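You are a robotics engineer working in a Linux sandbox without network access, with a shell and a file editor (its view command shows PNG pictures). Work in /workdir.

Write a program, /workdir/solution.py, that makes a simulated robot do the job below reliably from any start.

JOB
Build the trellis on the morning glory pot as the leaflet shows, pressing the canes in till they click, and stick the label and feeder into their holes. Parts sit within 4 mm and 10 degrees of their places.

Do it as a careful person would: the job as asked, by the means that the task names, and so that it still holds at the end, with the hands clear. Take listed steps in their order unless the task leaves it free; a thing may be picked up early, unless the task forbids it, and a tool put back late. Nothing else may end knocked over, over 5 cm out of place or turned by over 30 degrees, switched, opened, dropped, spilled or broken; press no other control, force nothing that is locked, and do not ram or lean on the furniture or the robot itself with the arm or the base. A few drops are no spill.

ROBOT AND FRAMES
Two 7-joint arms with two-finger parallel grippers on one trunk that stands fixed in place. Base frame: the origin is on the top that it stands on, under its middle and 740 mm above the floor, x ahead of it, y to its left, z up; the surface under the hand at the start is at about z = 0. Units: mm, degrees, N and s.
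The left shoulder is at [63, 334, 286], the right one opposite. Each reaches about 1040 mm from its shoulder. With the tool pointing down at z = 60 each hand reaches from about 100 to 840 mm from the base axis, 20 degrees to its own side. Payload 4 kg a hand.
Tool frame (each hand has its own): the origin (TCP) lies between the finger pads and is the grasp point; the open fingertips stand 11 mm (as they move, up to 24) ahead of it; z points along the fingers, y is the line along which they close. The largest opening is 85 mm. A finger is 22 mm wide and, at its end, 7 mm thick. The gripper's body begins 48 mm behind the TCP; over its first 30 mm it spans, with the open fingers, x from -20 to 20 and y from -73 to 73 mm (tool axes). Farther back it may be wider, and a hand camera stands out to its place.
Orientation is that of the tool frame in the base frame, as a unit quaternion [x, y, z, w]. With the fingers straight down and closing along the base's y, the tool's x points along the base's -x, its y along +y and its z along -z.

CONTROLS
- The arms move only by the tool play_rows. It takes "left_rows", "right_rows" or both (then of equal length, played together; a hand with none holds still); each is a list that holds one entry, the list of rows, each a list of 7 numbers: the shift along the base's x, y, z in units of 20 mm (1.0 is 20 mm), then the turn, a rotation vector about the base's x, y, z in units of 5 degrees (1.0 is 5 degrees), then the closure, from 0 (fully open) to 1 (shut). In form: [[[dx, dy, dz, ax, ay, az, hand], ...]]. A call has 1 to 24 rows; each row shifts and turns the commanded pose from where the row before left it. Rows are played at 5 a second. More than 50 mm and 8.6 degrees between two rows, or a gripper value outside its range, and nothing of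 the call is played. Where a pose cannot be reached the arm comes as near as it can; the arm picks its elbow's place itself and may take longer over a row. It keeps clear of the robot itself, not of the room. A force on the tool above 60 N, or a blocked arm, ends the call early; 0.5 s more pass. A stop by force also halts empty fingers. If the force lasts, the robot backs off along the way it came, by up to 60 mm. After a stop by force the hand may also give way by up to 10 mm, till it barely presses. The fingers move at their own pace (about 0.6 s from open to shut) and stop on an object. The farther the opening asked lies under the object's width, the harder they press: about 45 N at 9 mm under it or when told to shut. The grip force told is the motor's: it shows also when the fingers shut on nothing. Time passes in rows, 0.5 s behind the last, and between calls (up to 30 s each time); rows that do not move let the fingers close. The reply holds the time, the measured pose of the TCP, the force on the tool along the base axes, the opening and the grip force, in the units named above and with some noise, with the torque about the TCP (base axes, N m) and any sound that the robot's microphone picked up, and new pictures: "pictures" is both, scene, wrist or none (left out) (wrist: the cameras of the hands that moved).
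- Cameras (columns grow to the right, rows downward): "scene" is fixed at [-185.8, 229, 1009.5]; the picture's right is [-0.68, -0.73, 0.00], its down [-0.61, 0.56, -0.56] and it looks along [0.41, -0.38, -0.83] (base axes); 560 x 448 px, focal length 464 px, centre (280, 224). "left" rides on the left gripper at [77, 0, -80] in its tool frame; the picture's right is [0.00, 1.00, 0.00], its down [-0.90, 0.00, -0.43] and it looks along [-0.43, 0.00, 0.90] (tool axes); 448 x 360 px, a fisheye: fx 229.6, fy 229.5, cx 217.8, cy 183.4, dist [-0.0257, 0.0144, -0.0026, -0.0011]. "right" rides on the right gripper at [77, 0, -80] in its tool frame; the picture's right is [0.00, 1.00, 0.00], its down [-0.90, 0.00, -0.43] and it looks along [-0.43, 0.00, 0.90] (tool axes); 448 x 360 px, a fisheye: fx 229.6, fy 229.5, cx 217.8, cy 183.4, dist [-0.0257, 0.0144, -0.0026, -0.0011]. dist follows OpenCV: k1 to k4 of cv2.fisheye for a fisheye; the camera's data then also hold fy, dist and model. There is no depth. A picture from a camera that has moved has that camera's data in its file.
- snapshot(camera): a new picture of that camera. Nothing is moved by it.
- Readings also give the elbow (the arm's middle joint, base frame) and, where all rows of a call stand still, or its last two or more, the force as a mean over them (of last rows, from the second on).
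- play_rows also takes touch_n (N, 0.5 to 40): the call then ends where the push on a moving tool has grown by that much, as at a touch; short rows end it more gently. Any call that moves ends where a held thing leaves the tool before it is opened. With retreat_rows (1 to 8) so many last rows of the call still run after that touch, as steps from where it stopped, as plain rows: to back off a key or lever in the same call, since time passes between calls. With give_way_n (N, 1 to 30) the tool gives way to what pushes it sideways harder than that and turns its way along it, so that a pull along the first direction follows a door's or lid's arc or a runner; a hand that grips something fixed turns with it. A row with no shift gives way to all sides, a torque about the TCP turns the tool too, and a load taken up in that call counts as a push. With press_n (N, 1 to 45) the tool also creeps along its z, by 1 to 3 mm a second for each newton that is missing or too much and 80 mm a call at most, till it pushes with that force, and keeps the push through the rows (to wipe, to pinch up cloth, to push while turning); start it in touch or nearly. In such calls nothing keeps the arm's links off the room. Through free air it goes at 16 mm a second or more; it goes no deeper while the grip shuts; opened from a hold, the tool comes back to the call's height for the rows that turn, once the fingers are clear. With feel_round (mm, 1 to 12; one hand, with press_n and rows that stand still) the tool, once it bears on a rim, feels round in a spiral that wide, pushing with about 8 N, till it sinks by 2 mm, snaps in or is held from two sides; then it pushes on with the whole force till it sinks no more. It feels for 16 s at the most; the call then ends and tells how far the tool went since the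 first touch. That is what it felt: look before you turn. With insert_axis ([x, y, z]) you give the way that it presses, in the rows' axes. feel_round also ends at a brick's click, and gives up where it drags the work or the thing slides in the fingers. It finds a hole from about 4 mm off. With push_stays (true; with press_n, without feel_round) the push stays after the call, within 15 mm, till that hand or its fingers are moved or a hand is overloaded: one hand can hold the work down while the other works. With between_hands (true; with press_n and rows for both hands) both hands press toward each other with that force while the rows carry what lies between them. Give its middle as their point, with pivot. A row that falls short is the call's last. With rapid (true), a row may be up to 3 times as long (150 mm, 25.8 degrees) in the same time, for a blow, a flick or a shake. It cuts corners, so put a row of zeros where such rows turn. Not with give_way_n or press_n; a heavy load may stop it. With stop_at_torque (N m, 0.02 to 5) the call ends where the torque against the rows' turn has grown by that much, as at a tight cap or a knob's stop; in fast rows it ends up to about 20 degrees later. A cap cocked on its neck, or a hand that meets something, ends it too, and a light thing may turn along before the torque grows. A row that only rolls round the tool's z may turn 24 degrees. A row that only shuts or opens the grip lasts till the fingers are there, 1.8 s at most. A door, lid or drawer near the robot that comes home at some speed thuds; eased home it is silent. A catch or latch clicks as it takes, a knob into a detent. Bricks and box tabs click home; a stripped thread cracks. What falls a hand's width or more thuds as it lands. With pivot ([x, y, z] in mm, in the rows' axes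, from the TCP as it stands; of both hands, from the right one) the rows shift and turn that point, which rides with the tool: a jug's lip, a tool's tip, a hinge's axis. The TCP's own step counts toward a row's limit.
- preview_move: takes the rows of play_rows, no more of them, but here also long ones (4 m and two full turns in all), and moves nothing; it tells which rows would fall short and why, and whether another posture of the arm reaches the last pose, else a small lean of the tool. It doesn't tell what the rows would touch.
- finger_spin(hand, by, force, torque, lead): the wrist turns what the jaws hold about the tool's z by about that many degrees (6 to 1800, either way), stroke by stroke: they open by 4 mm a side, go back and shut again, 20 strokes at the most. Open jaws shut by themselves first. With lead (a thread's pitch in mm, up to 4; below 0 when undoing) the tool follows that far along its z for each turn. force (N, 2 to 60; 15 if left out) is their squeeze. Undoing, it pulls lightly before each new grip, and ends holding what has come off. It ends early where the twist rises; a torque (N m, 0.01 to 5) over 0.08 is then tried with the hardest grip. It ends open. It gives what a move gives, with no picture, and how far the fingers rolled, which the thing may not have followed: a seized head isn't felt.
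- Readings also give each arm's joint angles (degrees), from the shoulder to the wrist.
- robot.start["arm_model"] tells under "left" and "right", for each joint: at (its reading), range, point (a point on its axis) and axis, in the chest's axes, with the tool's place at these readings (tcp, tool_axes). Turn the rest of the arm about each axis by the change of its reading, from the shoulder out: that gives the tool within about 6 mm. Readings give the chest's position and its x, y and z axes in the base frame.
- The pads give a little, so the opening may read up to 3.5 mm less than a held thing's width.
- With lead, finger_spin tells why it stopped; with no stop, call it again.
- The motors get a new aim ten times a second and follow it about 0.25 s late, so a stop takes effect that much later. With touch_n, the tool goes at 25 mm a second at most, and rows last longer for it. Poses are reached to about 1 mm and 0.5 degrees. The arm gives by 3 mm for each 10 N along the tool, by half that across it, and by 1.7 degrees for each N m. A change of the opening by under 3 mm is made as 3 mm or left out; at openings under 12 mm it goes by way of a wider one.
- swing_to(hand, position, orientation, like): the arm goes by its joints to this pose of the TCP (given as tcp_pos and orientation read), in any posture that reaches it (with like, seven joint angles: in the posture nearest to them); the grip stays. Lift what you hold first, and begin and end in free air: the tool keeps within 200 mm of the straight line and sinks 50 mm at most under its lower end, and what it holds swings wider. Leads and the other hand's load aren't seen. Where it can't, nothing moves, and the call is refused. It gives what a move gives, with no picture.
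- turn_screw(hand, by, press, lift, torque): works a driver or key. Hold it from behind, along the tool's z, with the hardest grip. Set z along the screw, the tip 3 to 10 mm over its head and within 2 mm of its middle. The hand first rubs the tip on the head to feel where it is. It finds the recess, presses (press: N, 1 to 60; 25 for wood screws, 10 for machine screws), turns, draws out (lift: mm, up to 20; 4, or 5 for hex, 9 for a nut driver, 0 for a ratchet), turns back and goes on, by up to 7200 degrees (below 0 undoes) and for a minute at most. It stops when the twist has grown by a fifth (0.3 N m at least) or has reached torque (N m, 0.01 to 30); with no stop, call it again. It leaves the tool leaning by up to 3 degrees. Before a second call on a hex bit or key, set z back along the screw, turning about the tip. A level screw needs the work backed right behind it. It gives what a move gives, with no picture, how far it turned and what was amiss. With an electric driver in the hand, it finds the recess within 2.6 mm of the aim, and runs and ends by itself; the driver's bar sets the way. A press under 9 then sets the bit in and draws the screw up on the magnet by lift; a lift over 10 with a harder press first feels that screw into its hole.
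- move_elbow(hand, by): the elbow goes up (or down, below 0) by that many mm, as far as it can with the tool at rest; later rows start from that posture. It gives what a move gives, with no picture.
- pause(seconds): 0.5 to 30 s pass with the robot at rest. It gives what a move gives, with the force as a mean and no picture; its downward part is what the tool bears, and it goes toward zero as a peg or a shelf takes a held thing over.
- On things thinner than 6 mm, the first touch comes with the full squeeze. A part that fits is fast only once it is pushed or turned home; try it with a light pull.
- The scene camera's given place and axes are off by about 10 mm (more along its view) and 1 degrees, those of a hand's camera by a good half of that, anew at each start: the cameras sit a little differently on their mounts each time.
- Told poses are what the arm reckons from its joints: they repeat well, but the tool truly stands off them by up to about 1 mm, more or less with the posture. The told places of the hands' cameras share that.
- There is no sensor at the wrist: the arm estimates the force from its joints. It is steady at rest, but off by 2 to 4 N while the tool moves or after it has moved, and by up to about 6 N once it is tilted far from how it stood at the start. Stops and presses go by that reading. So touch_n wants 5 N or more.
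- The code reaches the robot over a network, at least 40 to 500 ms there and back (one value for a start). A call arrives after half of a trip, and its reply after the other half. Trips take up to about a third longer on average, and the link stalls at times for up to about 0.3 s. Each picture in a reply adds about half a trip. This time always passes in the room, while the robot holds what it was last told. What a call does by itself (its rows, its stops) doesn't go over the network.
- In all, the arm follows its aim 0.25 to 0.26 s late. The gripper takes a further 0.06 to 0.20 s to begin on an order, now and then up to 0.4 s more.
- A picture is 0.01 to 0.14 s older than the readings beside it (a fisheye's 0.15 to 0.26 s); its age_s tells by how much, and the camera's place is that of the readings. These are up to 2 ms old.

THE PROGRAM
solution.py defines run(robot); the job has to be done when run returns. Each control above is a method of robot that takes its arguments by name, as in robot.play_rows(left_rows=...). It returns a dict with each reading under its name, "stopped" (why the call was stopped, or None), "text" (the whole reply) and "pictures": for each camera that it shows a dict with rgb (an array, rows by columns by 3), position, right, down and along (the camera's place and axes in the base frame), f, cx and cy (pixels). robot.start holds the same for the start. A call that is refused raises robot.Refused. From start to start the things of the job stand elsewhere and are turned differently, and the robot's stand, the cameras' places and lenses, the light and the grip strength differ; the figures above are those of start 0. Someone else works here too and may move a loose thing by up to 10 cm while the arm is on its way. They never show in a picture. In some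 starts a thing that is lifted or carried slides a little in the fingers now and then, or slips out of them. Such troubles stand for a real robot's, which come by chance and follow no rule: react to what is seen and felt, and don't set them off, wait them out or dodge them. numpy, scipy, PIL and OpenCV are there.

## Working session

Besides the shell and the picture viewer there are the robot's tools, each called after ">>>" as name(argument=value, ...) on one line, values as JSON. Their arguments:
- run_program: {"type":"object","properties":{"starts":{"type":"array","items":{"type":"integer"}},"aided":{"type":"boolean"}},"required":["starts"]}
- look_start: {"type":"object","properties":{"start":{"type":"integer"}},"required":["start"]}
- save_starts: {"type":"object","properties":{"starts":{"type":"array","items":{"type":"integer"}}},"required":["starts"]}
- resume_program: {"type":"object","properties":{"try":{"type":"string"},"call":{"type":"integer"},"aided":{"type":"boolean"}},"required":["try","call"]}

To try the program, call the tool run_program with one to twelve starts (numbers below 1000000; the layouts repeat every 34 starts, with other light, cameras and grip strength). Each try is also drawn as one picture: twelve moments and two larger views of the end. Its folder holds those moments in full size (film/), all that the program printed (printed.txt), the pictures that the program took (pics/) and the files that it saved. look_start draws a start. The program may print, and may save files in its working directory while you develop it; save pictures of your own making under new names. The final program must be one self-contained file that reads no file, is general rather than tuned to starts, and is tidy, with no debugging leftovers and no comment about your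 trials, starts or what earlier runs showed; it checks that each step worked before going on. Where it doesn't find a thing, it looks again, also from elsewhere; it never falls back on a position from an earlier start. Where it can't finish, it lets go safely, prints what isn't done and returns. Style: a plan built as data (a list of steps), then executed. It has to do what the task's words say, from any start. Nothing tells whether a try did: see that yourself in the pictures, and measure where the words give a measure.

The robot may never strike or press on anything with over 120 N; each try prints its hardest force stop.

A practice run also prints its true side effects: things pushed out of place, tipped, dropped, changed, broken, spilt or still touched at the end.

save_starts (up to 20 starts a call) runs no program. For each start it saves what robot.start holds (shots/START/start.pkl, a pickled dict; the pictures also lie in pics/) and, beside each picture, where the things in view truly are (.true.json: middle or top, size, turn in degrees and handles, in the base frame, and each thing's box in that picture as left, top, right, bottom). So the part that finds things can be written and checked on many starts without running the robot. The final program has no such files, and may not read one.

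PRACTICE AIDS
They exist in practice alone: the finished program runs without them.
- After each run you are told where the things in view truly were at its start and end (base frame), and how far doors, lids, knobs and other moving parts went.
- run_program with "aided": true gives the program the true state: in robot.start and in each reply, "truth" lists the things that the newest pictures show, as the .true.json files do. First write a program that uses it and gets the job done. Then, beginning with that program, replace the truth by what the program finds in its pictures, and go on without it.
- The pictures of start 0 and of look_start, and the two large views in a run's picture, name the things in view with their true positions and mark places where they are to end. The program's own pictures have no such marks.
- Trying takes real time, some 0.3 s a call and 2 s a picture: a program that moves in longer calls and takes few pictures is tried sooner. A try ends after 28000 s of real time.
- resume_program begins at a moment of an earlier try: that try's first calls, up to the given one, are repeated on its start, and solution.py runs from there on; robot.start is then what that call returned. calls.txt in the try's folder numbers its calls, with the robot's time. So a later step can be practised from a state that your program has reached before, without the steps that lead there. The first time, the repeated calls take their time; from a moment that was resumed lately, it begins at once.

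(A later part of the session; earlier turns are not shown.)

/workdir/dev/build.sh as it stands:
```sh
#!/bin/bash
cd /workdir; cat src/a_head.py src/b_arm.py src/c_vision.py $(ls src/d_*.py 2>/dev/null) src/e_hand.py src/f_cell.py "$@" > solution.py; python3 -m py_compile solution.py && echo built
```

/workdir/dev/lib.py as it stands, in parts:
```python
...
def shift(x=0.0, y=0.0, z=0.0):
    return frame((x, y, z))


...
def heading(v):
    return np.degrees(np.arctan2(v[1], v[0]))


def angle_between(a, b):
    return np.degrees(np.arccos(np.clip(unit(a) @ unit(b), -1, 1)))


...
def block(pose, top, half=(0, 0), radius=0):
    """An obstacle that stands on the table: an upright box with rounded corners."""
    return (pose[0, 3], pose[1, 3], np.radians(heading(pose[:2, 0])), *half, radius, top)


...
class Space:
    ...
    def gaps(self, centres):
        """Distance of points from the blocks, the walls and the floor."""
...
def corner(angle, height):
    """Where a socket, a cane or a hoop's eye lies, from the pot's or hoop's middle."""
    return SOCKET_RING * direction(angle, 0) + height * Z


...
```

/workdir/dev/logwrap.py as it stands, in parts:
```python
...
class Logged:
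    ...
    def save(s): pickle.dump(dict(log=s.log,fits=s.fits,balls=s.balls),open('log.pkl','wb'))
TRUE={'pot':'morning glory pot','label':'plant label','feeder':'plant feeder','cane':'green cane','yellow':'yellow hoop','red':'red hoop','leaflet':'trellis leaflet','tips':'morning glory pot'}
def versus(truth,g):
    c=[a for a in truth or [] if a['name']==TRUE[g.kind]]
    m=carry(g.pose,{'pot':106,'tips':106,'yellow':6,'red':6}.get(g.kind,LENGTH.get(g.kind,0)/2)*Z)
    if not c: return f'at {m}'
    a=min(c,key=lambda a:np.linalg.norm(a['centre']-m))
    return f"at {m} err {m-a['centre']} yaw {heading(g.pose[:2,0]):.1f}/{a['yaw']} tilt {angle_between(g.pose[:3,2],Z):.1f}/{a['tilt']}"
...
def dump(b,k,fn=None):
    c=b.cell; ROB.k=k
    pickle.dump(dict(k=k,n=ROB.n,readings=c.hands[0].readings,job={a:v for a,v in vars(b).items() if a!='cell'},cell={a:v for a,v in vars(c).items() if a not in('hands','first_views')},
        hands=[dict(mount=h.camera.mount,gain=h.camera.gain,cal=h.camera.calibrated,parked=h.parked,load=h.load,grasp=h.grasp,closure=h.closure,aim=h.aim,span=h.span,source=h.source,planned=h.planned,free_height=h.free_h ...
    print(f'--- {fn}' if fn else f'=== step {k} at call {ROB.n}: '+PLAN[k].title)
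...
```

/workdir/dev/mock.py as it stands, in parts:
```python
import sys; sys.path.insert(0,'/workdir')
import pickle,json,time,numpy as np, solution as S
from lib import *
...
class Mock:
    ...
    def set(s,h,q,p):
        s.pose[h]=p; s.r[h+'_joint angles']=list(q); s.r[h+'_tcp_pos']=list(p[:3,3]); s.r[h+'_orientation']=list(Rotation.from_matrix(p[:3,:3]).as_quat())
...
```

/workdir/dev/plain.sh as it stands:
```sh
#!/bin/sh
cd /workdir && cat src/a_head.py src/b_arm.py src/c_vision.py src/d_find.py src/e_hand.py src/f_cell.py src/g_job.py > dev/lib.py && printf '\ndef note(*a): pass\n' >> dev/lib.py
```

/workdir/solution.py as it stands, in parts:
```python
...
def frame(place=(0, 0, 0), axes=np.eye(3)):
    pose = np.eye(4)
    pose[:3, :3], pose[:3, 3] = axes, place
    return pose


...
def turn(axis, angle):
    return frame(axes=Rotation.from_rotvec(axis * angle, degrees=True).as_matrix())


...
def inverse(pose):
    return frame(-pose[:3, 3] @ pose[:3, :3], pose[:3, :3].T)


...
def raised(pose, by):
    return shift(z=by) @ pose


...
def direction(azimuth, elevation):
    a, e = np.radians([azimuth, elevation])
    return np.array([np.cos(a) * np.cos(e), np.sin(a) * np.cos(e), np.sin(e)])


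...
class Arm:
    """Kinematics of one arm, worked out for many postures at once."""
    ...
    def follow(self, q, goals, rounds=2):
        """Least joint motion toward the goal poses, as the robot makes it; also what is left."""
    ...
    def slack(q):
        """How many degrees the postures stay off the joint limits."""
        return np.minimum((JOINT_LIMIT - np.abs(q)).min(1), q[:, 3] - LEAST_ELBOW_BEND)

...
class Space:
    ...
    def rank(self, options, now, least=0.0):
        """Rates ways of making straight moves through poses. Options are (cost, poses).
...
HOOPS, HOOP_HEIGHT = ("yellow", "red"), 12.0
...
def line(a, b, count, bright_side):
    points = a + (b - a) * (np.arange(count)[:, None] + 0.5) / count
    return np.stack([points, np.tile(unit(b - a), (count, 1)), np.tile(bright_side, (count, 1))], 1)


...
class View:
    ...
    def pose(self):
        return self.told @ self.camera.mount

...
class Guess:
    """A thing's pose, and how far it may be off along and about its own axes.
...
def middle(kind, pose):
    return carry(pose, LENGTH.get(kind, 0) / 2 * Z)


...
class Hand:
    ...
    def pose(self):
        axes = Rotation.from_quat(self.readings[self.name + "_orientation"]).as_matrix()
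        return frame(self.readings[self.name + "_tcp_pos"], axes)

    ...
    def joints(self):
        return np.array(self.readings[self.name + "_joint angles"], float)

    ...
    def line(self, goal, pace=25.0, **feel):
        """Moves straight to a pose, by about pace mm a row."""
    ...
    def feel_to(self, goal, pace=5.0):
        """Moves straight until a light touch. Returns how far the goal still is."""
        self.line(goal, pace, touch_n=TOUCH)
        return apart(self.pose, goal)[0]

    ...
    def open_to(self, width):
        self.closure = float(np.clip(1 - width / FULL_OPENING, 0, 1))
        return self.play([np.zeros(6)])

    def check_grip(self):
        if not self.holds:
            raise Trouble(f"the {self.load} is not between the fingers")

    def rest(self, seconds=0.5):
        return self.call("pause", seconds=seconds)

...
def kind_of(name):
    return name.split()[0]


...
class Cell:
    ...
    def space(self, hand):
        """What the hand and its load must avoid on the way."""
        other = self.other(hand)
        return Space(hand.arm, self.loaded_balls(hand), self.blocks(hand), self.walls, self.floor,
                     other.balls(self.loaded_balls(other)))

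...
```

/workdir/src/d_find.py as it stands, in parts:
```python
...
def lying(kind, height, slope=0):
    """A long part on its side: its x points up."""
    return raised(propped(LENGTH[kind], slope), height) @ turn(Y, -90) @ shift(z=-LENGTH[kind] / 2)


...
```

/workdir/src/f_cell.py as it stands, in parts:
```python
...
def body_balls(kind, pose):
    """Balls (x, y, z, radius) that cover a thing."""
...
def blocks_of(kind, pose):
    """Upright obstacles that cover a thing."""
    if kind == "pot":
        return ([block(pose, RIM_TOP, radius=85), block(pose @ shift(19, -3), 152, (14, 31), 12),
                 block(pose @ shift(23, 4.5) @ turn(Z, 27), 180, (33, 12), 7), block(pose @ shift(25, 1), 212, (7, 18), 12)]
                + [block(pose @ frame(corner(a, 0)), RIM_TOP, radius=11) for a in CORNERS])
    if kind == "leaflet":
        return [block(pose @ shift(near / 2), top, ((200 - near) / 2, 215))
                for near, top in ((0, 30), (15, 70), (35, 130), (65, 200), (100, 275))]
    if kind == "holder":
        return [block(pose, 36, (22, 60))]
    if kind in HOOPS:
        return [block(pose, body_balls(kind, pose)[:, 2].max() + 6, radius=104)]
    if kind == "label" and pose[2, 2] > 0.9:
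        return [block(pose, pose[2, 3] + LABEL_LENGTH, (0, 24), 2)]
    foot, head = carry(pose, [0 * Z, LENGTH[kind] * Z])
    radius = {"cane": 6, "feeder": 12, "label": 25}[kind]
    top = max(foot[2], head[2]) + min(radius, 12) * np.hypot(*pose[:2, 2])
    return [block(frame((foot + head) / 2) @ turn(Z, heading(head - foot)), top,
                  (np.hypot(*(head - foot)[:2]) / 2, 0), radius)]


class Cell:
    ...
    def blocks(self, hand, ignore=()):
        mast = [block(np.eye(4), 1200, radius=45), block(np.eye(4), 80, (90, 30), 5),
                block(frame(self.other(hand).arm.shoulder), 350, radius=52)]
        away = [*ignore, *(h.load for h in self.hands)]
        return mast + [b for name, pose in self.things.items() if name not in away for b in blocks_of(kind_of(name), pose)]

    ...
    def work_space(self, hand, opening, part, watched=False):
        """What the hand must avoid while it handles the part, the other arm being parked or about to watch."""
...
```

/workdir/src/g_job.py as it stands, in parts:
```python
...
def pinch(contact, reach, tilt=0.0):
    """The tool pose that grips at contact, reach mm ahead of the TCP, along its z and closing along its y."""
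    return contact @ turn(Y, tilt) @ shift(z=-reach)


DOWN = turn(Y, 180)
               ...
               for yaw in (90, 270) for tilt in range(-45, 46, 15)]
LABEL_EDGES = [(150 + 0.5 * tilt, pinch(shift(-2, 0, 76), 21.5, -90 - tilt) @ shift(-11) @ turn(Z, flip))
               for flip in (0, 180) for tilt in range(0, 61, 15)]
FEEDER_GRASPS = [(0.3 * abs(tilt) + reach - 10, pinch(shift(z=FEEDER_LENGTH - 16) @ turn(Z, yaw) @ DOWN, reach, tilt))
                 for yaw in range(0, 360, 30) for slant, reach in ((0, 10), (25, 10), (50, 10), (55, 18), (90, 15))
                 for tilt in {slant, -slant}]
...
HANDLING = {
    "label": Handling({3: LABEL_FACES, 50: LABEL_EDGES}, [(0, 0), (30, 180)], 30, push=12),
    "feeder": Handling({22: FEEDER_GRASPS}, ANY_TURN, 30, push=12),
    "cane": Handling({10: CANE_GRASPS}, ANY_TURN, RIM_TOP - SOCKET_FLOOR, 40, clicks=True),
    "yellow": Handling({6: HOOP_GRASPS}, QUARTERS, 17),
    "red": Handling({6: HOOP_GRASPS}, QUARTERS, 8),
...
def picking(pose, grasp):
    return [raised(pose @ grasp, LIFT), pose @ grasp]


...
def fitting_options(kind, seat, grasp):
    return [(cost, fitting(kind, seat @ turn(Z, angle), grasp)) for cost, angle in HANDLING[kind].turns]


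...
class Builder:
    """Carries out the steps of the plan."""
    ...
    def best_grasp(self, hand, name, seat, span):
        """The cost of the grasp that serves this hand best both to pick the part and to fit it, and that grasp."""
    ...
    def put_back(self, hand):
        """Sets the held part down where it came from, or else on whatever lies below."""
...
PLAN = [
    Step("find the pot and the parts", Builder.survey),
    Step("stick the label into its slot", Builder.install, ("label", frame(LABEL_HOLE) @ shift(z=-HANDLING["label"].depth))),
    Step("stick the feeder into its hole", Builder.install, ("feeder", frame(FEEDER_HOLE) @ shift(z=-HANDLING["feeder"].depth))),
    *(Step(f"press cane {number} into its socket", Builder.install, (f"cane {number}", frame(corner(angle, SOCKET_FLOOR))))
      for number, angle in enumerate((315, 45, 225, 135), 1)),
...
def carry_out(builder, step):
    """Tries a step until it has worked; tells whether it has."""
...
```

```bash
cd /workdir && cat > dev/drops2.py <<'E'
_fetch=Builder.fetch; DROPPED=set()
def fetch(b,name,seat):
    h=_fetch(b,name,seat); c=b.cell; k=kind_of(name)
    if name in DROPPED: return h
    DROPPED.add(name); rng=b.rng; held=h.pose@inverse(h.grasp); m=middle(k,held)
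    for _ in range(300):
        d=direction(rng.uniform(0,360),0)*rng.uniform(*{'label':(15,90),'feeder':(15,90),'cane':(50,160)}.get(k,(40,200))); yaw=rng.uniform(-40,40)
        mv=frame(m+d+20*Z)@turn(Z,yaw)@frame(-m); to=mv@h.aim; p=m+d
        if np.linalg.norm((p-c.things['pot'][:3,3])[:2])<(200 if k in('label','feeder') else 170) or not 180<p[0]<c.walls[0]-130: continue
        if k in HOOPS and _<200 and not any(60<np.linalg.norm((p-c.things[o][:3,3])[:2])<150 for o in('holder','red') if o!=name): continue
        if c.space(h).rank([(0,[h.aim,to])],h.joints,8) and Arm.slack(h.arm.follow(h.joints[None],to[None],8)[0])[0]>3: break
    else: print('NO DROP PLACE'); return h
    h.line(raised(h.aim,20)); h.feel_to(to,15); h.feel_to(raised(h.aim,-rng.uniform(0,60)),15)
    with suppress(Trouble): h.open_to(h.span+5)
    h.rest(1.5); h.open_to(0); h.rest(); b.dropped=name; h.check_grip(); return h
Builder.fetch=fetch
_sight=Builder.sight
def sight(b,name):
    v=_sight(b,name); k=kind_of(name); p=b.cell.things[name]
    if name in DROPPED: print('SIGHT',name,versus(ROB.truth,Guess(k,p,())))
    return v
Builder.sight=sight
def run(robot):
    global ROB
    ROB=robot=Logged(robot); b=Builder(robot); b.rng=np.random.default_rng(int(abs(robot.start['left_tcp_pos'][0])*10)); res=[]
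    robot.busy=lambda:list(TRUE.values())
    def only_fetch(b,name,seat): b.put_back(b.fetch(name,seat))
    try:
        for k in (0,1,2,3,7,9):
            step=PLAN[k] if k<7 else replace(PLAN[k],action=only_fetch); dump(b,k); ok=carry_out(b,step); res.append(int(ok))
            if not ok: carry_out(b,PLAN[-1])
    except Exception: print(traceback.format_exc())
    robot.save(); print('\n'*1500+'RESULT',res)
E
dev/build.sh src/g_job.py dev/logwrap.py dev/drops2.py; sed -i 's/^ATTEMPTS=.*//' solution.py; echo "ATTEMPTS=4" >> solution.py
```

```text
built
```

>>> run_program(starts=[10,13,16,17,18,19], aided=true)

```text
start 10: the program ran to its end; ended at 621 s after 321 calls; force stops 0; side effects: none; picture: runs/037_start10/film.png
truly, at the start (base frame, mm): yellow hoop middle [178.0, -75.0, 6.0], turned -176.0 degrees; red hoop middle [507.0, -337.0, 6.0], turned -87.0 degrees; plant label middle [440.0, -116.0, 51.0], turned -71.0 degrees; plant feeder middle [460.0, -175.0, 62.0], turned -71.0 degrees; green cane middle [245.0, 379.0, 17.0], turned -166.0 degrees; green cane middle [286.0, 390.0, 17.0], turned 14.0 degrees; green cane middle [329.0, 400.0, 17.0], turned 14.0 degrees; green cane middle [371.0, 411.0, 17.0], turned 14.0 degrees; trellis leaflet middle [543.0, 462.0, 133.0], turned -85.0 degrees; morning glory pot middle [405.0, 90.0, 106.0], turned -90.0 degrees; cane rest middle [309.0, 393.0, 8.0], turned -76.0 degrees; label block middle [450.0, -145.0, 18.0], turned -71.0 degrees
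truly, at the end (base frame, mm): yellow hoop middle [300.0, -130.0, 6.0], turned 152.0 degrees; red hoop middle [387.0, -236.0, 27.0], turned -83.0 degrees; plant label middle [338.0, -106.0, 2.0], turned -109.0 degrees; plant feeder middle [537.0, -188.0, 11.0], turned 104.0 degrees; green cane middle [244.0, 379.0, 17.0], turned -166.0 degrees; green cane middle [316.0, 254.0, 66.0], turned -21.0 degrees; green cane middle [472.0, 24.0, 223.0], turned 118.0 degrees; green cane middle [371.0, 411.0, 17.0], turned 14.0 degrees; label block middle [450.0, -145.0, 18.0], turned -71.0 degrees; morning glory pot middle [405.0, 90.0, 106.0], turned -90.0 degrees
26.12] err [-0.81 -0.83 -0.88] yaw 8.6/-80.0 tilt 11.4/11
   #312 t603.3 play_ r  p[476.5, -240.4, 91.0] F[0.2, 0.7, 1.2] w25.9/0.1 
   #313 t604.1 play_ r  p[476.7, -240.3, 91.5] F[0.5, 0.7, 1.3] w25.9/0.0 
   #314 t606.1 play_ r {'touch_n': 8.0} p[476.6, -240.1, 56.1] F[2.5, 1.2, 1.9] w25.9/0.0 
   #315 t607.3 play_ r  p[476.7, -240.0, 56.1] F[2.5, 1.0, 1.9] w7.2/56.9 
   #316 t609.1 play_ r  p[476.5, -240.7, 96.7] F[2.4, 2.0, 0.7] w7.2/57.4 
   #317 t610.5 play_ r  p[476.3, -240.1, 176.8] F[-0.5, 1.6, -1.4] w7.2/56.6 
   #318 t616.0 play_ r {'touch_n': 8.0} p[476.5, -240.5, 58.9] F[1.2, 0.5, 0.8] w7.2/57.7 
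   #319 t617.2 play_ r {'touch_n': 8.0} p[476.4, -240.3, 54.6] F[1.1, 0.8, 1.2] w7.2/56.9 ['stopped in row 3 (right hand): the force on the tool changed by as much as was asked; the commanded pose now l']
   #320 t618.3 play_ r  p[476.4, -240.4, 54.5] F[1.2, 0.9, 1.4] w18.0/0.1 
   #321 t620.6 play_ r  p[468.3, -251.6, 122.7] F[2.0, 0.2, 1.5] w18.0/0.1 




























































































































































































































































































































































































































































































































































































































































































































































































































































































































































































































































































































































































































































































































































































































































































































































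RESULT [1, 0, 0, 1, 1, 1]

start 13: the program ran to its end; ended at 787 s after 366 calls; force stops 0; side effects: none; picture: runs/037_start13/film.png
truly, at the start (base frame, mm): yellow hoop middle [186.0, -587.0, 6.0], turned -45.0 degrees; red hoop middle [458.0, -621.0, 6.0], turned -84.0 degrees; plant label middle [436.0, -397.0, 51.0], turned -84.0 degrees; plant feeder middle [442.0, -459.0, 62.0], turned -84.0 degrees; green cane middle [140.0, 72.0, 17.0], turned 167.0 degrees; green cane middle [181.0, 63.0, 17.0], turned -13.0 degrees; green cane middle [224.0, 53.0, 17.0], turned -13.0 degrees; green cane middle [267.0, 44.0, 17.0], turned -13.0 degrees; label block middle [439.0, -427.0, 18.0], turned -84.0 degrees; morning glory pot middle [355.0, -260.0, 106.0], turned -90.0 degrees; trellis leaflet middle [572.0, 93.0, 133.0], turned -94.0 degrees; cane rest middle [203.0, 56.0, 8.0], turned -103.0 degrees
truly, at the end (base frame, mm): yellow hoop middle [301.0, -469.0, 6.0], turned -77.0 degrees; red hoop middle [458.0, -486.0, 25.0], turned -57.0 degrees; plant label middle [493.0, -412.0, 2.0], turned 12.0 degrees; green cane middle [230.0, -42.0, 21.0], turned -3.0 degrees; green cane middle [181.0, 62.0, 17.0], turned -12.0 degrees; green cane middle [224.0, 53.0, 17.0], turned -12.0 degrees; green cane middle [421.0, -330.0, 223.0], turned -67.0 degrees; label block middle [440.0, -427.0, 18.0], turned -86.0 degrees; morning glory pot middle [357.0, -262.0, 106.0], turned -92.0 degrees
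8  0.89 -0.16] yaw -56.6/-57.0 tilt 11.4/11
   #357 t768.5 play_ r  p[536.2, -438.9, 85.8] F[1.0, -0.2, -0.1] w26.0/0.0 
   #358 t769.5 play_ r  p[536.3, -439.0, 86.3] F[1.0, -0.1, -0.3] w26.0/0.1 
   #359 t771.9 play_ r {'touch_n': 8.0} p[536.4, -439.0, 51.2] F[1.5, -1.0, 1.0] w26.0/0.1 
   #360 t773.1 play_ r  p[536.2, -438.9, 50.9] F[1.3, -1.1, 1.0] w7.2/48.3 
   #361 t775.1 play_ r  p[536.6, -439.3, 91.1] F[1.3, -0.3, -1.0] w7.2/48.5 
   #362 t776.6 play_ r  p[536.6, -439.4, 171.7] F[-0.2, -0.4, -0.9] w7.2/48.5 
   #363 t782.3 play_ r {'touch_n': 8.0} p[536.1, -439.2, 53.7] F[0.2, -0.7, 0.5] w7.2/48.4 
   #364 t783.9 play_ r {'touch_n': 8.0} p[536.2, -439.0, 47.4] F[-0.2, 0.5, 1.8] w7.6/48.6 ['stopped in row 4 (right hand): the force on the tool changed by as much as was asked; the commanded pose now l']
   #365 t785.0 play_ r  p[536.1, -438.9, 45.9] F[0.1, 0.5, -0.3] w18.0/0.1 
   #366 t786.8 play_ r  p[539.5, -452.3, 114.9] F[0.7, -0.5, -0.9] w18.0/0.1 


















































































































































































































































































































































































































































































































































































































































































































































































































































































































































































































































































































































































































































































































































































































































































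









































































RESULT [1, 0, 1, 0, 1, 1]

start 16: the program ran to its end; ended at 839 s after 363 calls; force stops 0; side effects: none; picture: runs/037_start16/film.png
truly, at the start (base frame, mm): yellow hoop middle [242.0, -122.0, 6.0], turned 95.0 degrees; red hoop middle [542.0, -221.0, 6.0], turned -152.0 degrees; plant label middle [560.0, 145.0, 51.0], turned -89.0 degrees; plant feeder middle [561.0, 83.0, 62.0], turned -89.0 degrees; green cane middle [202.0, 403.0, 17.0], turned 177.0 degrees; green cane middle [244.0, 401.0, 17.0], turned -3.0 degrees; green cane middle [288.0, 399.0, 17.0], turned -3.0 degrees; green cane middle [332.0, 397.0, 17.0], turned -3.0 degrees; morning glory pot middle [405.0, 140.0, 106.0], turned -90.0 degrees; trellis leaflet middle [540.0, 468.0, 133.0], turned -89.0 degrees; label block middle [561.0, 115.0, 18.0], turned -89.0 degrees; cane rest middle [267.0, 397.0, 8.0], turned -93.0 degrees
truly, at the end (base frame, mm): yellow hoop middle [357.0, -143.0, 13.0], turned 46.0 degrees; red hoop middle [476.0, -217.0, 6.0], turned 166.0 degrees; plant label middle [620.0, 113.0, 2.0], turned 4.0 degrees; plant feeder middle [258.0, -95.0, 11.0], turned 169.0 degrees; green cane middle [201.0, 403.0, 17.0], turned 177.0 degrees; green cane middle [244.0, 401.0, 17.0], turned -3.0 degrees; green cane middle [472.0, 74.0, 223.0], turned 102.0 degrees; green cane middle [132.0, 341.0, 20.0], turned -120.0 degrees; label block middle [564.0, 115.0, 18.0], turned -91.0 degrees; morning glory pot middle [405.0, 140.0, 106.0], turned -90.0 degrees
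 ] err [-1.33 -0.64  0.2 ] yaw 78.0/168.0 tilt 0.1/0
   #354 t820.3 play_ r  p[560.9, -252.6, 60.2] F[0.0, 0.1, 0.3] w26.1/0.0 
   #355 t821.4 play_ r  p[561.0, -252.4, 60.6] F[-0.1, 0.1, 0.2] w26.1/0.1 
   #356 t823.8 play_ r {'touch_n': 8.0} p[562.1, -251.7, 25.6] F[0.9, -0.3, -1.1] w26.1/0.1 
   #357 t825.3 play_ r  p[561.8, -251.8, 25.4] F[0.6, -0.1, -0.7] w7.2/51.2 
   #358 t827.1 play_ r  p[560.8, -251.9, 65.7] F[0.1, 0.0, -0.5] w7.2/51.6 
   #359 t828.8 play_ r  p[561.8, -252.6, 145.7] F[0.4, 1.0, -0.6] w7.2/51.0 
   #360 t834.5 play_ r {'touch_n': 8.0} p[561.4, -251.8, 28.2] F[0.6, 0.9, 2.4] w7.2/51.2 
   #361 t835.9 play_ r {'touch_n': 8.0} p[561.9, -251.6, 27.2] F[0.3, 0.0, 0.6] w7.2/50.8 ['stopped in row 3 (right hand): the force on the tool changed by as much as was asked; the commanded pose now l']
   #362 t837.1 play_ r  p[561.9, -251.7, 27.2] F[0.5, 0.2, 1.0] w18.0/0.1 
   #363 t839.0 play_ r  p[561.8, -252.1, 97.8] F[0.1, -0.2, 0.7] w18.0/0.0 


















































































































































































































































































































































































































































































































































































































































































































































































































































































































































































































































































































































































































































































































































































































































































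









































































RESULT [1, 0, 0, 1, 1, 1]

start 17: the program ran to its end; ended at 1377 s after 566 calls; force stops 0; side effects: none; picture: runs/037_start17/film.png
truly, at the start (base frame, mm): yellow hoop middle [223.0, -510.0, 6.0], turned 86.0 degrees; red hoop middle [551.0, -532.0, 6.0], turned -72.0 degrees; plant label middle [611.0, -301.0, 51.0], turned -76.0 degrees; plant feeder middle [626.0, -360.0, 62.0], turned -76.0 degrees; green cane middle [155.0, 86.0, 17.0], turned 168.0 degrees; green cane middle [197.0, 77.0, 17.0], turned -12.0 degrees; green cane middle [240.0, 68.0, 17.0], turned -12.0 degrees; green cane middle [283.0, 59.0, 17.0], turned -12.0 degrees; trellis leaflet middle [563.0, 118.0, 133.0], turned -82.0 degrees; morning glory pot middle [405.0, -210.0, 106.0], turned -90.0 degrees; label block middle [618.0, -330.0, 18.0], turned -76.0 degrees
truly, at the end (base frame, mm): yellow hoop middle [380.0, -546.0, 6.0], turned 75.0 degrees; red hoop middle [558.0, -452.0, 25.0], turned -40.0 degrees; plant label middle [586.0, -212.0, 25.0], turned -77.0 degrees; plant feeder middle [611.0, -428.0, 12.0], turned 45.0 degrees; green cane middle [154.0, 87.0, 17.0], turned 168.0 degrees; green cane middle [196.0, 78.0, 17.0], turned -12.0 degrees; green cane middle [471.0, -277.0, 223.0], turned -91.0 degrees; green cane middle [340.0, 138.0, 9.0], turned -11.0 degrees; label block middle [617.0, -330.0, 18.0], turned -75.0 degrees; morning glory pot middle [405.0, -210.0, 106.0], turned -90.0 degrees
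-1.82 -0.34] yaw -40.1/-40.0 tilt 11.1/11
   #557 t1358.2 play_ r  p[483.8, -396.3, 78.4] F[1.2, -2.4, 2.4] w26.0/0.1 
   #558 t1359.2 play_ r  p[483.7, -396.3, 78.8] F[1.5, -2.6, 2.4] w26.0/0.0 
   #559 t1361.5 play_ r {'touch_n': 8.0} p[482.8, -396.2, 43.7] F[1.1, 1.0, 2.3] w26.0/0.0 
   #560 t1362.9 play_ r  p[482.7, -396.3, 43.6] F[1.2, 1.2, 2.2] w7.2/57.3 
   #561 t1365.0 play_ r  p[483.0, -396.3, 84.2] F[3.4, -0.1, 0.0] w7.2/57.5 
   #562 t1366.8 play_ r  p[483.2, -396.4, 164.8] F[2.6, -1.6, 0.4] w7.2/57.8 
   #563 t1372.5 play_ r {'touch_n': 8.0} p[482.8, -395.8, 44.5] F[1.7, -0.6, 2.6] w7.2/57.2 
   #564 t1374.0 play_ r {'touch_n': 8.0} p[484.0, -396.3, 40.0] F[1.4, -1.3, 2.6] w7.6/57.7 ['stopped in row 3 (right hand): the force on the tool changed by as much as was asked; the commanded pose now l']
   #565 t1375.2 play_ r  p[482.6, -396.3, 39.1] F[3.1, -1.3, 0.5] w18.1/0.0 
   #566 t1377.1 play_ r  p[473.9, -406.6, 108.2] F[0.6, -1.0, 0.6] w18.1/0.1 


















































































































































































































































































































































































































































































































































































































































































































































































































































































































































































































































































































































































































































































































































































































































































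









































































RESULT [1, 0, 0, 1, 1, 1]

start 18: the program ran to its end; ended at 582 s after 301 calls; force stops 0; side effects: none; picture: runs/037_start18/film.png
truly, at the start (base frame, mm): yellow hoop middle [337.0, -178.0, 6.0], turned 0.0 degrees; red hoop middle [604.0, -223.0, 6.0], turned -52.0 degrees; plant label middle [591.0, 44.0, 51.0], turned -89.0 degrees; plant feeder middle [592.0, -18.0, 62.0], turned -89.0 degrees; green cane middle [304.0, 456.0, 17.0], turned 160.0 degrees; green cane middle [344.0, 441.0, 17.0], turned -20.0 degrees; green cane middle [385.0, 427.0, 17.0], turned -20.0 degrees; green cane middle [426.0, 412.0, 17.0], turned -20.0 degrees; morning glory pot middle [405.0, 90.0, 106.0], turned -90.0 degrees; trellis leaflet middle [616.0, 479.0, 133.0], turned -92.0 degrees; cane rest middle [364.0, 431.0, 8.0], turned -110.0 degrees; label block middle [591.0, 14.0, 18.0], turned -89.0 degrees
truly, at the end (base frame, mm): yellow hoop middle [477.0, -87.0, 6.0], turned 27.0 degrees; red hoop middle [566.0, -83.0, 31.0], turned -16.0 degrees; plant label middle [650.0, 70.0, 20.0], turned -87.0 degrees; plant feeder middle [603.0, -198.0, 11.0], turned 165.0 degrees; green cane middle [303.0, 457.0, 17.0], turned 160.0 degrees; green cane middle [343.0, 442.0, 17.0], turned -20.0 degrees; green cane middle [472.0, 23.0, 223.0], turned 120.0 degrees; green cane middle [454.0, 322.0, 9.0], turned 10.0 degrees; label block middle [591.0, 14.0, 18.0], turned -89.0 degrees; morning glory pot middle [405.0, 90.0, 106.0], turned -90.0 degrees
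.32  0.27 -0.05] yaw -13.9/-13.0 tilt 7.4/8
   #291 t563.9 play_ r  p[649.7, -122.8, 85.6] F[-1.5, 0.6, -0.5] w26.1/0.1 
   #292 t564.7 play_ r  p[649.5, -123.0, 85.5] F[-1.5, 0.5, -0.6] w26.1/0.1 
   #293 t566.7 play_ r {'touch_n': 8.0} p[649.1, -123.3, 50.2] F[0.8, -0.6, -0.7] w26.1/0.0 
   #294 t567.9 play_ r  p[649.1, -123.3, 50.4] F[0.8, -0.7, -0.7] w7.3/58.6 
   #295 t569.7 play_ r  p[649.8, -123.6, 90.8] F[0.4, -0.8, -2.1] w7.3/58.2 
   #296 t571.1 play_ r  p[649.2, -124.1, 171.0] F[0.4, 0.1, -1.6] w7.3/58.7 
   #298 t577.4 play_ r {'touch_n': 8.0} p[649.0, -123.6, 53.0] F[0.9, -1.5, -0.6] w7.3/58.2 
   #299 t578.8 play_ r {'touch_n': 8.0} p[649.7, -123.1, 48.3] F[0.8, 0.2, 0.2] w7.3/58.3 ['stopped in row 4 (right hand): the force on the tool changed by as much as was asked; the commanded pose now l']
   #300 t580.0 play_ r  p[648.6, -123.6, 47.3] F[1.1, -0.7, -1.3] w18.2/0.1 
   #301 t581.6 play_ r  p[647.2, -132.6, 117.2] F[0.2, 0.1, -3.0] w18.2/0.1 


















































































































































































































































































































































































































































































































































































































































































































































































































































































































































































































































































































































































































































































































































































































































































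









































































RESULT [1, 0, 0, 1, 1, 1]

start 19: the program ran to its end; ended at 736 s after 335 calls; force stops 0; side effects: none; picture: runs/037_start19/film.png
truly, at the start (base frame, mm): yellow hoop middle [295.0, -162.0, 6.0], turned -110.0 degrees; red hoop middle [546.0, -259.0, 6.0], turned 94.0 degrees; plant label middle [528.0, 39.0, 51.0], turned -88.0 degrees; plant feeder middle [530.0, -22.0, 62.0], turned -88.0 degrees; green cane middle [261.0, 345.0, 17.0], turned -156.0 degrees; green cane middle [299.0, 363.0, 17.0], turned 24.0 degrees; green cane middle [340.0, 381.0, 17.0], turned 24.0 degrees; green cane middle [380.0, 399.0, 17.0], turned 24.0 degrees; trellis leaflet middle [604.0, 428.0, 133.0], turned -92.0 degrees; morning glory pot middle [405.0, 90.0, 106.0], turned -90.0 degrees; cane rest middle [321.0, 370.0, 8.0], turned -66.0 degrees; label block middle [529.0, 9.0, 18.0], turned -88.0 degrees
truly, at the end (base frame, mm): 
rr [0.43 0.47 0.  ] yaw -70.1/110.0 tilt 12.8/13
   #324 t716.1 play_ r  p[567.3, -96.2, 100.6] F[1.4, 0.7, 0.9] w25.8/0.0 
   #325 t717.1 play_ r  p[567.5, -96.2, 100.8] F[1.5, 0.7, 1.0] w25.8/0.1 
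   #326 t719.6 play_ r {'touch_n': 8.0} p[567.6, -96.2, 66.0] F[0.0, -0.7, -0.8] w25.8/0.0 
   #327 t721.0 play_ r  p[567.5, -96.2, 65.6] F[0.0, -0.7, -0.8] w7.1/55.1 
   #328 t723.1 play_ r  p[567.6, -96.6, 106.3] F[-0.1, -0.1, -2.5] w7.1/55.4 
   #329 t724.8 play_ r  p[567.7, -95.9, 185.8] F[1.4, -0.4, -2.2] w7.1/55.2 
   #330 t730.5 play_ r {'touch_n': 8.0} p[567.8, -96.1, 67.9] F[-1.5, -1.4, -0.1] w7.1/55.1 
   #331 t732.3 play_ r {'touch_n': 8.0} p[567.7, -94.7, 60.8] F[0.2, -0.8, 2.2] w7.1/55.4 ['stopped in row 5 (right hand): the force on the tool changed by as much as was asked; the commanded pose now l']
   #332 t733.5 play_ r  p[567.6, -96.4, 59.7] F[-0.4, -3.0, -1.4] w18.0/0.1 
   #333 t735.5 play_ r  p[554.9, -104.8, 127.7] F[0.5, 0.1, -0.8] w18.0/0.1 




























































































































































































































































































































































































































































































































































































































































































































































































































































































































































































































































































































































































































































































































































































































































































































































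RESULT [1, 1, 1, 1, 1, 1]
```

```bash
cd /workdir && for s in 10 13 16 17 18 19; do echo "## $s"; grep -E "^SIGHT|^[a-z].*: |^NO DROP|thud|REFUSED" runs/037_start$s/printed.txt | sed -E 's/^(stick|press|thread) [^:]*: //; s/^ +#([0-9]+) .*thud.*/thud #\1/' | cut -c1-110 | uniq -c | awk '{$1=$1};1' | head -24; done
```

```text
## 10
1 # 66 pause ['heard: thud']
1 the label is not between the fingers
1 SIGHT label at [ 337.14 -106.6 1.64] err [-0.86 -0.6 -0.36] yaw 74.7/-109.0 tilt 90.4/90
1 no hand can both pick and fit the label
1 SIGHT label at [ 339.2 -107.51 0.6 ] err [ 1.2 -1.51 -1.4 ] yaw 74.2/-109.0 tilt 90.3/90
1 no hand can both pick and fit the label
1 SIGHT label at [ 339.67 -107.68 -0.04] err [ 1.67 -1.68 -2.04] yaw 72.1/-109.0 tilt 90.1/90
1 no hand can both pick and fit the label
1 thud #114
1 the feeder is not between the fingers
1 SIGHT feeder at [ 542.23 -183.29 18.35] err [5.23 4.71 7.35] yaw 2.5/104.0 tilt 106.0/90
1 no hand can both pick and fit the feeder
1 SIGHT feeder at [ 542.16 -183.61 17.6 ] err [5.16 4.39 6.6 ] yaw 2.6/104.0 tilt 106.2/90
1 no hand can both pick and fit the feeder
1 SIGHT feeder at [ 542.33 -183.68 17.46] err [5.33 4.32 6.46] yaw 2.6/104.0 tilt 106.2/90
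1 no hand can both pick and fit the feeder
1 thud #164
1 the cane 1 is not between the fingers
1 SIGHT cane 1 at [326.18 401.28 16.07] err [-1.82 1.28 -0.93] yaw -75.7/14.0 tilt 90.0/90
1 the yellow is not between the fingers
1 SIGHT yellow at [ 303.04 -134.39 5.4 ] err [ 0.04 -1.39 -0.6 ] yaw 65.0/155.0 tilt 0.0/0
1 the red is not between the fingers
1 SIGHT red at [ 385.16 -240.17 26.08] err [-0.84 -1.17 -0.92] yaw -80.2/-80.0 tilt 11.4/11
## 13
1 thud #72
1 the label is not between the fingers
1 SIGHT label at [ 493.09 -412.4 0.38] err [ 0.09 -0.4 -1.62] yaw -131.4/12.0 tilt 90.6/90
1 no hand can both pick and fit the label
1 SIGHT label at [ 494.1 -414.09 -0.02] err [ 1.1 -2.09 -2.02] yaw -115.0/12.0 tilt 91.2/90
1 no hand can both pick and fit the label
1 SIGHT label at [ 493.97 -412.98 0.43] err [ 0.97 -0.98 -1.57] yaw -115.9/12.0 tilt 91.2/90
1 no hand can both pick and fit the label
1 thud #128
1 # 129 pause ['heard: thud']
1 the feeder is not between the fingers
1 SIGHT feeder at [ 377.96 -531.02 18.72] err [2.96 4.98 6.72] yaw -114.6/-54.0 tilt 93.9/90
1 the cane 1 is not between the fingers
1 SIGHT cane 1 at [267.96 45.18 16.61] err [-0.04 1.18 -0.39] yaw 78.0/-12.0 tilt 89.9/90
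1 stopped in row 1 (left hand): the held thing left the tool; the commanded pose is now the measured one
2 no hand can get a view
1 the yellow is not between the fingers
1 SIGHT yellow at [ 304.97 -465.21 5.96] err [ 0.97 0.79 -0.04] yaw 10.3/-80.0 tilt 0.2/0
1 thud #342
1 the red is not between the fingers
1 SIGHT red at [ 456.61 -486.09 25.13] err [0.61 0.91 0.13] yaw -147.4/-57.0 tilt 11.6/11
## 16
1 thud #61
1 the label is not between the fingers
1 SIGHT label at [619.2 111.77 -3.54] err [-0.8 -1.23 -5.54] yaw -37.7/4.0 tilt 92.4/90
1 no hand can both pick and fit the label
1 SIGHT label at [621.35 115.07 -2.55] err [ 1.35 2.07 -4.55] yaw -34.8/4.0 tilt 92.1/90
1 no hand can both pick and fit the label
1 SIGHT label at [621.07 114.94 -2.03] err [ 1.07 1.94 -4.03] yaw -32.1/4.0 tilt 91.9/90
1 no hand can both pick and fit the label
1 thud #120
1 # 121 pause ['heard: thud']
1 the feeder is not between the fingers
1 SIGHT feeder at [ 349.18 -108.57 11.17] err [-0.82 -0.57 0.17] yaw -97.8/172.0 tilt 88.5/90
1 no hand can both pick and fit the feeder
1 SIGHT feeder at [ 349.12 -108.73 11.49] err [-0.88 -0.73 0.49] yaw -97.9/172.0 tilt 88.3/90
1 no hand can both pick and fit the feeder
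1 SIGHT feeder at [ 349.39 -108.93 11.7 ] err [-0.61 -0.93 0.7 ] yaw -98.0/172.0 tilt 88.0/90
1 no hand can both pick and fit the feeder
1 thud #183
1 the cane 1 is not between the fingers
1 SIGHT cane 1 at [288.17 399.84 17.22] err [0.17 0.84 0.22] yaw 87.3/-3.0 tilt 89.8/90
1 thud #275
1 the yellow is not between the fingers
1 SIGHT yellow at [ 439.75 -157.43 13.41] err [-1.25 -0.43 -0.59] yaw 160.0/70.0 tilt 4.6/5
1 the red is not between the fingers
## 17
3 find the pot and the parts: the left camera's pictures of the pot don't agree
1 the label is not between the fingers
3 the label can't be seen from close by
1 # 363 pause ['heard: thud']
1 the feeder is not between the fingers
1 SIGHT feeder at [ 607.51 -433.7 11.8 ] err [-0.49 -1.7 0.8 ] yaw 117.4/46.0 tilt 90.0/90
1 no hand can both pick and fit the feeder
1 SIGHT feeder at [ 607.99 -433.75 11.21] err [-0.01 -1.75 0.21] yaw -43.2/46.0 tilt 90.0/90
1 no hand can both pick and fit the feeder
1 SIGHT feeder at [ 601.18 -435.17 19.24] err [-6.82 -3.17 8.24] yaw 131.3/46.0 tilt 74.7/90
1 the feeder is not where it was seen
1 thud #415
1 the cane 1 is not between the fingers
1 SIGHT cane 1 at [236.75 70.08 17.5 ] err [-2.25 1.08 0.5 ] yaw 77.9/-12.0 tilt 89.7/90
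1 the yellow is not between the fingers
1 SIGHT yellow at [ 396.97 -559.87 10.42] err [-1.03 -2.87 -2.58] yaw 74.0/74.0 tilt 2.9/4
1 thud #542
1 the red is not between the fingers
1 SIGHT red at [ 557.68 -454. 24.31] err [-0.32 -2. -0.69] yaw -130.1/-40.0 tilt 11.1/11
## 18
1 the label is not between the fingers
1 SIGHT label at [651.57 70.6 18.61] err [ 1.57 0.6 -1.39] yaw 3.1/-87.0 tilt 114.8/115
1 no hand can both pick and fit the label
1 SIGHT label at [650.6 70.15 19.12] err [ 0.6 0.15 -0.88] yaw 2.8/-87.0 tilt 114.9/115
1 no hand can both pick and fit the label
1 SIGHT label at [652.03 70.33 18.3 ] err [ 2.03 0.33 -1.7 ] yaw 2.8/-87.0 tilt 115.5/115
1 no hand can both pick and fit the label
1 thud #106
1 the feeder is not between the fingers
1 SIGHT feeder at [ 588.37 -158.75 16.11] err [-0.63 3.25 2.11] yaw 77.5/168.0 tilt 84.7/93
1 no hand can both pick and fit the feeder
1 SIGHT feeder at [ 588.55 -159.98 15.51] err [-0.45 2.02 1.51] yaw 77.5/168.0 tilt 84.9/93
1 no hand can both pick and fit the feeder
1 SIGHT feeder at [ 588.76 -159.39 14.92] err [-0.24 2.61 0.92] yaw 77.5/168.0 tilt 85.3/93
1 no hand can both pick and fit the feeder
1 thud #149
1 the cane 1 is not between the fingers
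1 SIGHT cane 1 at [383.25 428.96 16.17] err [-0.75 1.96 -0.83] yaw -110.1/-20.0 tilt 90.1/90
1 the yellow is not between the fingers
1 SIGHT yellow at [480.46 -91.71 9.61] err [-0.54 0.29 -2.39] yaw 23.9/24.0 tilt 2.8/4
1 the red is not between the fingers
1 SIGHT red at [562.56 -88.12 31.34] err [-0.44 -0.12 0.34] yaw -103.8/-13.0 tilt 7.3/8
## 19
1 NO DROP PLACE
1 thud #110
1 the feeder is not between the fingers
1 SIGHT feeder at [ 511.74 -101.93 4.43] err [ 2.74 -2.93 -6.57] yaw 56.0/148.0 tilt 83.2/90
1 the cane 1 is not between the fingers
1 SIGHT cane 1 at [376.34 398.65 16.23] err [-2.66 0.65 -0.77] yaw -66.0/24.0 tilt 90.0/90
2 REFUSED swing_to it found no way there; nothing moved
1 the yellow is not between the fingers
1 SIGHT yellow at [ 478.38 -172.97 12.92] err [ 0.38 -0.97 -1.08] yaw -136.0/-136.0 tilt 4.8/5
1 the red is not between the fingers
1 SIGHT red at [ 481.27 -113.84 26.73] err [ 0.27 0.16 -0.27] yaw -160.6/110.0 tilt 12.7/13
```

```bash
cd /workdir/dev && export OMP_NUM_THREADS=1 OPENBLAS_NUM_THREADS=1 && sed -i 's/solution as S/lib as S/' mock.py && cat > m10.py <<'E'
from mock import *
import glob,re
def load(run,f):
    s=int(run.split('start')[1]); d=pickle.load(open(f'/workdir/runs/{run}/{f}.pkl','rb')); st=pickle.load(open(f'/workdir/shots/{s%34}/start.pkl','rb'))
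    rob=Mock(st); b=Builder(rob); vars(b).update(d['job']); vars(b.cell).update(d['cell']); b.cell.hands[0].readings.update(d['readings']); rob.r.update(d['readings'])
    for h,e in zip(b.cell.hands,d['hands']):
        h.camera.mount,h.camera.gain,h.camera.calibrated=e['mount'],e['gain'],e['cal']; vars(h).update({k:e[k] for k in('parked','load','grasp','closure','aim','span','source','planned','free_height')})
        h.arm=Arm(d['readings']['arm_model'][h.name],frame(d['readings']['chest position'],np.array(d['readings']['chest axes']).T)); rob.H[h.name].arm=h.arm; rob.pose[h.name]=h.pose
    return rob,b,d['k']
def troubles(run): return sorted((f.split('/')[-1][:-4] for f in glob.glob(f'/workdir/runs/{run}/trouble*.pkl')),key=lambda f:int(f[7:]))
def flat(kind,p):
    m=middle(kind,p); return shift(*m[:2])@turn(Z,heading(-p[:2,2]))@lying(kind,{'label':1.5,'feeder':11}[kind])
if __name__=='__main__':
  for s in (10,13,16,17,18):
    run=f'037_start{s}'; done=set()
    for f in troubles(run):
        rob,b,k=load(run,f); c=b.cell
        if k not in(1,2) or k in done: continue
        name,seat=PLAN[k].arguments
        if name not in c.things or any(h.load for h in c.hands): continue
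        done.add(k); p=flat(name,c.things[name]); span=50 if k==1 else 22; G=HANDLING[name].grasps[span]
        print(run,name,middle(name,p),'head toward',round(heading(p[:2,2])),'pot',c.things['pot'][:2,3])
        for h in c.hands:
            pk={w for _,w,_ in c.work_space(h,span+20,name).rank([(0,picking(p,g)) for _,g in G],h.joints)}
            sp=c.work_space(h,span+12,name,True); ft=[i for i,(_,g) in enumerate(G) if (k==1 or i in pk) and sp.rank(fitting_options(name,c.things['pot']@seat,g),h.joints,2)]
            ang=lambda I:[round(angle_between(G[i][1][:3,2],-Z)) for i in sorted(I)]
            print('  ',h.name,'picks',ang(pk),'fits',ang(ft))
E
python3 m10.py
```

```text
037_start10 label [ 337.1 -106.6    1.5] head toward 161 pot [405.   91.5]
   left picks [90, 75, 60, 90, 75, 60] fits [30, 30]
   right picks [90, 75, 60, 90, 75, 60] fits [45, 30, 45, 30]
037_start10 feeder [ 542.2 -183.3   11. ] head toward 6 pot [405.   91.5]
   left picks [] fits []
   right picks [90, 90] fits []
037_start13 label [ 493.1 -412.4    1.5] head toward -78 pot [ 355.6 -259. ]
   left picks [] fits []
   right picks [] fits []
037_start16 label [619.2 111.8   1.5] head toward -86 pot [406.1 140.3]
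   left picks [] fits []
   right picks [] fits [90, 75, 60, 45, 30, 90, 75, 60, 45, 30]
037_start16 feeder [ 349.2 -108.6   11. ] head toward 82 pot [406.1 140.3]
   left picks [] fits []
   right picks [] fits []
037_start17 label [ 280.1 -182.8    1.5] head toward -63 pot [ 404.9 -211.6]
   left picks [] fits [90, 75, 30, 90, 75, 30]
   right picks [] fits []
037_start17 feeder [ 607.5 -433.7   11. ] head toward -44 pot [ 404.9 -211.6]
   left picks [] fits []
   right picks [] fits []
037_start18 label [651.6  70.6   1.5] head toward 3 pot [404.7  90.8]
   left picks [90] fits [30, 30]
   right picks [] fits [45, 30, 45, 30]
037_start18 feeder [ 588.4 -158.8   11. ] head toward -102 pot [404.7  90.8]
   left picks [] fits []
   right picks [] fits []
```

```bash
cd /workdir/dev && export OMP_NUM_THREADS=1 OPENBLAS_NUM_THREADS=1 && cat > m11.py <<'E'
from m10 import *
def edges(t,flip): return pinch(shift(-2,0,76),21.5,-90-t)@shift(-11 if t else 0)@turn(Z,flip)
for s in (10,13,16,17,18):
    rob,b,k=load(f'037_start{s}','state1'); c=b.cell
    for name,k,span in(('label',1,50),('feeder',2,22)):
        seat=PLAN[k].arguments[1]; out=f'{s} {name}'
        for h in c.hands:
            sp=c.work_space(h,span+12,name,True); ok=[]
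            for t in(0,15,30,45,60):
                G=[edges(t,f) for f in(0,180)] if k==1 else [pinch(shift(z=96)@DOWN,15,sg*(90-t)) for sg in(1,-1)]
                ok+=[t]*any(sp.rank(fitting_options(name,c.things['pot']@seat,g),h.joints,2) for g in G)
            out+=f' {h.name} fits {ok}'
        print(out)
rob,b,k=load('037_start10','state1'); c=b.cell; c.things={n:p for n,p in c.things.items() if n in('pot','leaflet')}
for name,span in(('label',50),('feeder',22)):
  for t in(0,15,30,45,60):
    h=c.hands[1]; G=[edges(t,f) for f in(0,180)] if name=='label' else [pinch(shift(z=96)@turn(Z,y)@DOWN,{0:15}.get(t,18),sg*(90-t)) for sg in(1,-1) for y in(0,180)]
    print(name,t,''.join('x' if c.work_space(h,span+20,name).rank([(0,picking(flat(name,shift(520,-180)@turn(Z,a+180)@lying(name,5)),g)) for g in G],h.joints) else '.' for a in range(0,360,20)))
E
python3 m11.py
```

```text
10 label left fits [60] right fits [45, 60]
10 feeder left fits [15, 30, 45, 60] right fits [45, 60]
13 label left fits [] right fits []
13 feeder left fits [] right fits [0, 15, 30, 45]
16 label left fits [] right fits [0, 15, 30, 45, 60]
16 feeder left fits [15, 30, 45, 60] right fits [45, 60]
17 label left fits [0, 15, 60] right fits []
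17 feeder left fits [] right fits [0, 15, 30, 45, 60]
18 label left fits [60] right fits [45, 60]
18 feeder left fits [15, 30, 45, 60] right fits [45, 60]
label 0 xxxxxxxxxxxxxxxxxx
label 15 xxxxxxxxxxxxxxxxxx
label 30 ..xxxxxxxxxxxxxxx.
label 45 ....x..xx...x.....
label 60 ........x.........
feeder 0 xxxxxxxxxxxxxxxxxx
feeder 15 xxxxxxxxxxxxxxxxxx
feeder 30 ..xxxxxxxxxxxxxxx.
feeder 45 ....x..xx.........
feeder 60 ........x.........
```

```bash
cd /workdir && python3 - <<'E'
def sub(f,a,b):
    s=open(f).read(); assert s.count(a)==1,(f,a,s.count(a)); open(f,'w').write(s.replace(a,b))
sub('src/f_cell.py','''        return [block(pose, body_balls(kind, pose)[:, 2].max() + 6, radius=104)]
''','''        pieces = [pose @ frame(corner(a, 6)) @ turn(Z, a) for a in range(0, 360, 45)]
        return [block(piece, piece[2, 3] + 10 + 38 * abs(piece[2, 1]), (0, 30), 10) for piece in pieces]
''')
sub('src/g_job.py','''((0, 10), (25, 10), (50, 10), (55, 18), (90, 15))''','''((0, 10), (25, 10), (50, 10), (60, 20), (75, 18), (90, 16))''')
sub('src/g_job.py','''@ shift(-11) @ turn(Z, flip))''','''@ shift(-11 * bool(tilt)) @ turn(Z, flip))''')
E
dev/plain.sh; cd dev; export OMP_NUM_THREADS=1 OPENBLAS_NUM_THREADS=1; cat > m12.py <<'E'
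from m10 import *
rng=np.random.default_rng(int(sys.argv[1]))
for run in sys.argv[2:]:
    rob,b,k=load(run,'state1'); c=b.cell; th=dict(c.things)
    for name,k,span in(('label',1,50),('feeder',2,22)):
        seat=PLAN[k].arguments[1]; out=''; c.things=dict(th)
        if k==2: del c.things['label']
        sp=c.space(c.hands[0]); sp.blocks=c.blocks(c.hands[0],[name,'yellow','red']); sp.floor=-99
        while len(out)<6:
            p=frame(th[name][:3,3]*[1,1,0]+direction(rng.uniform(0,360),0)*rng.uniform(30,130))@turn(Z,rng.uniform(0,360))@lying(name,{1:1.5,2:11}[k])
            B=body_balls(name,p)
            if (sp.gaps(B[:,:3])-B[:,3]).min()<0: continue
            c.things[name]=p
            G=HANDLING[name].grasps[span]
            if not any(c.work_space(h,span+20,name).rank([(0,picking(p,g)) for _,g in G],h.joints) for h in c.hands): out+='-'
            elif any(b.best_grasp(h,name,seat,span)[1] is not None for h in c.hands): out+='D'
            elif any(b.best_grasp(h,name,inverse(c.things['pot'])@th[name],span)[1] is not None for h in c.hands): out+='B'
            else: out+='.'
        print(run[-7:],name,out,end=' | ')
    print()
E
python3 m12.py 1 037_start{10,13,16,17} 035_start3 > /tmp/a.txt & python3 m12.py 2 037_start{18,19} 035_start{0,4,7}; wait; cat /tmp/a.txt
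```

```text
start18 label --..-. | start18 feeder DBD--. | 
start19 label ....D. | start19 feeder DBD--D | 
_start0 label B.---- | _start0 feeder --BBBB | 
_start4 label ------ | _start4 feeder DD---D | 
_start7 label --.--. | _start7 feeder D-DDD- | 
start10 label -.-... | start10 feeder DDDDB- | 
start13 label ...--. | start13 feeder -D--D- | 
start16 label D--.-D | start16 feeder -DD--- | 
start17 label --..-- | start17 feeder D----- | 
_start3 label -...-- | _start3 feeder -----D | 
```

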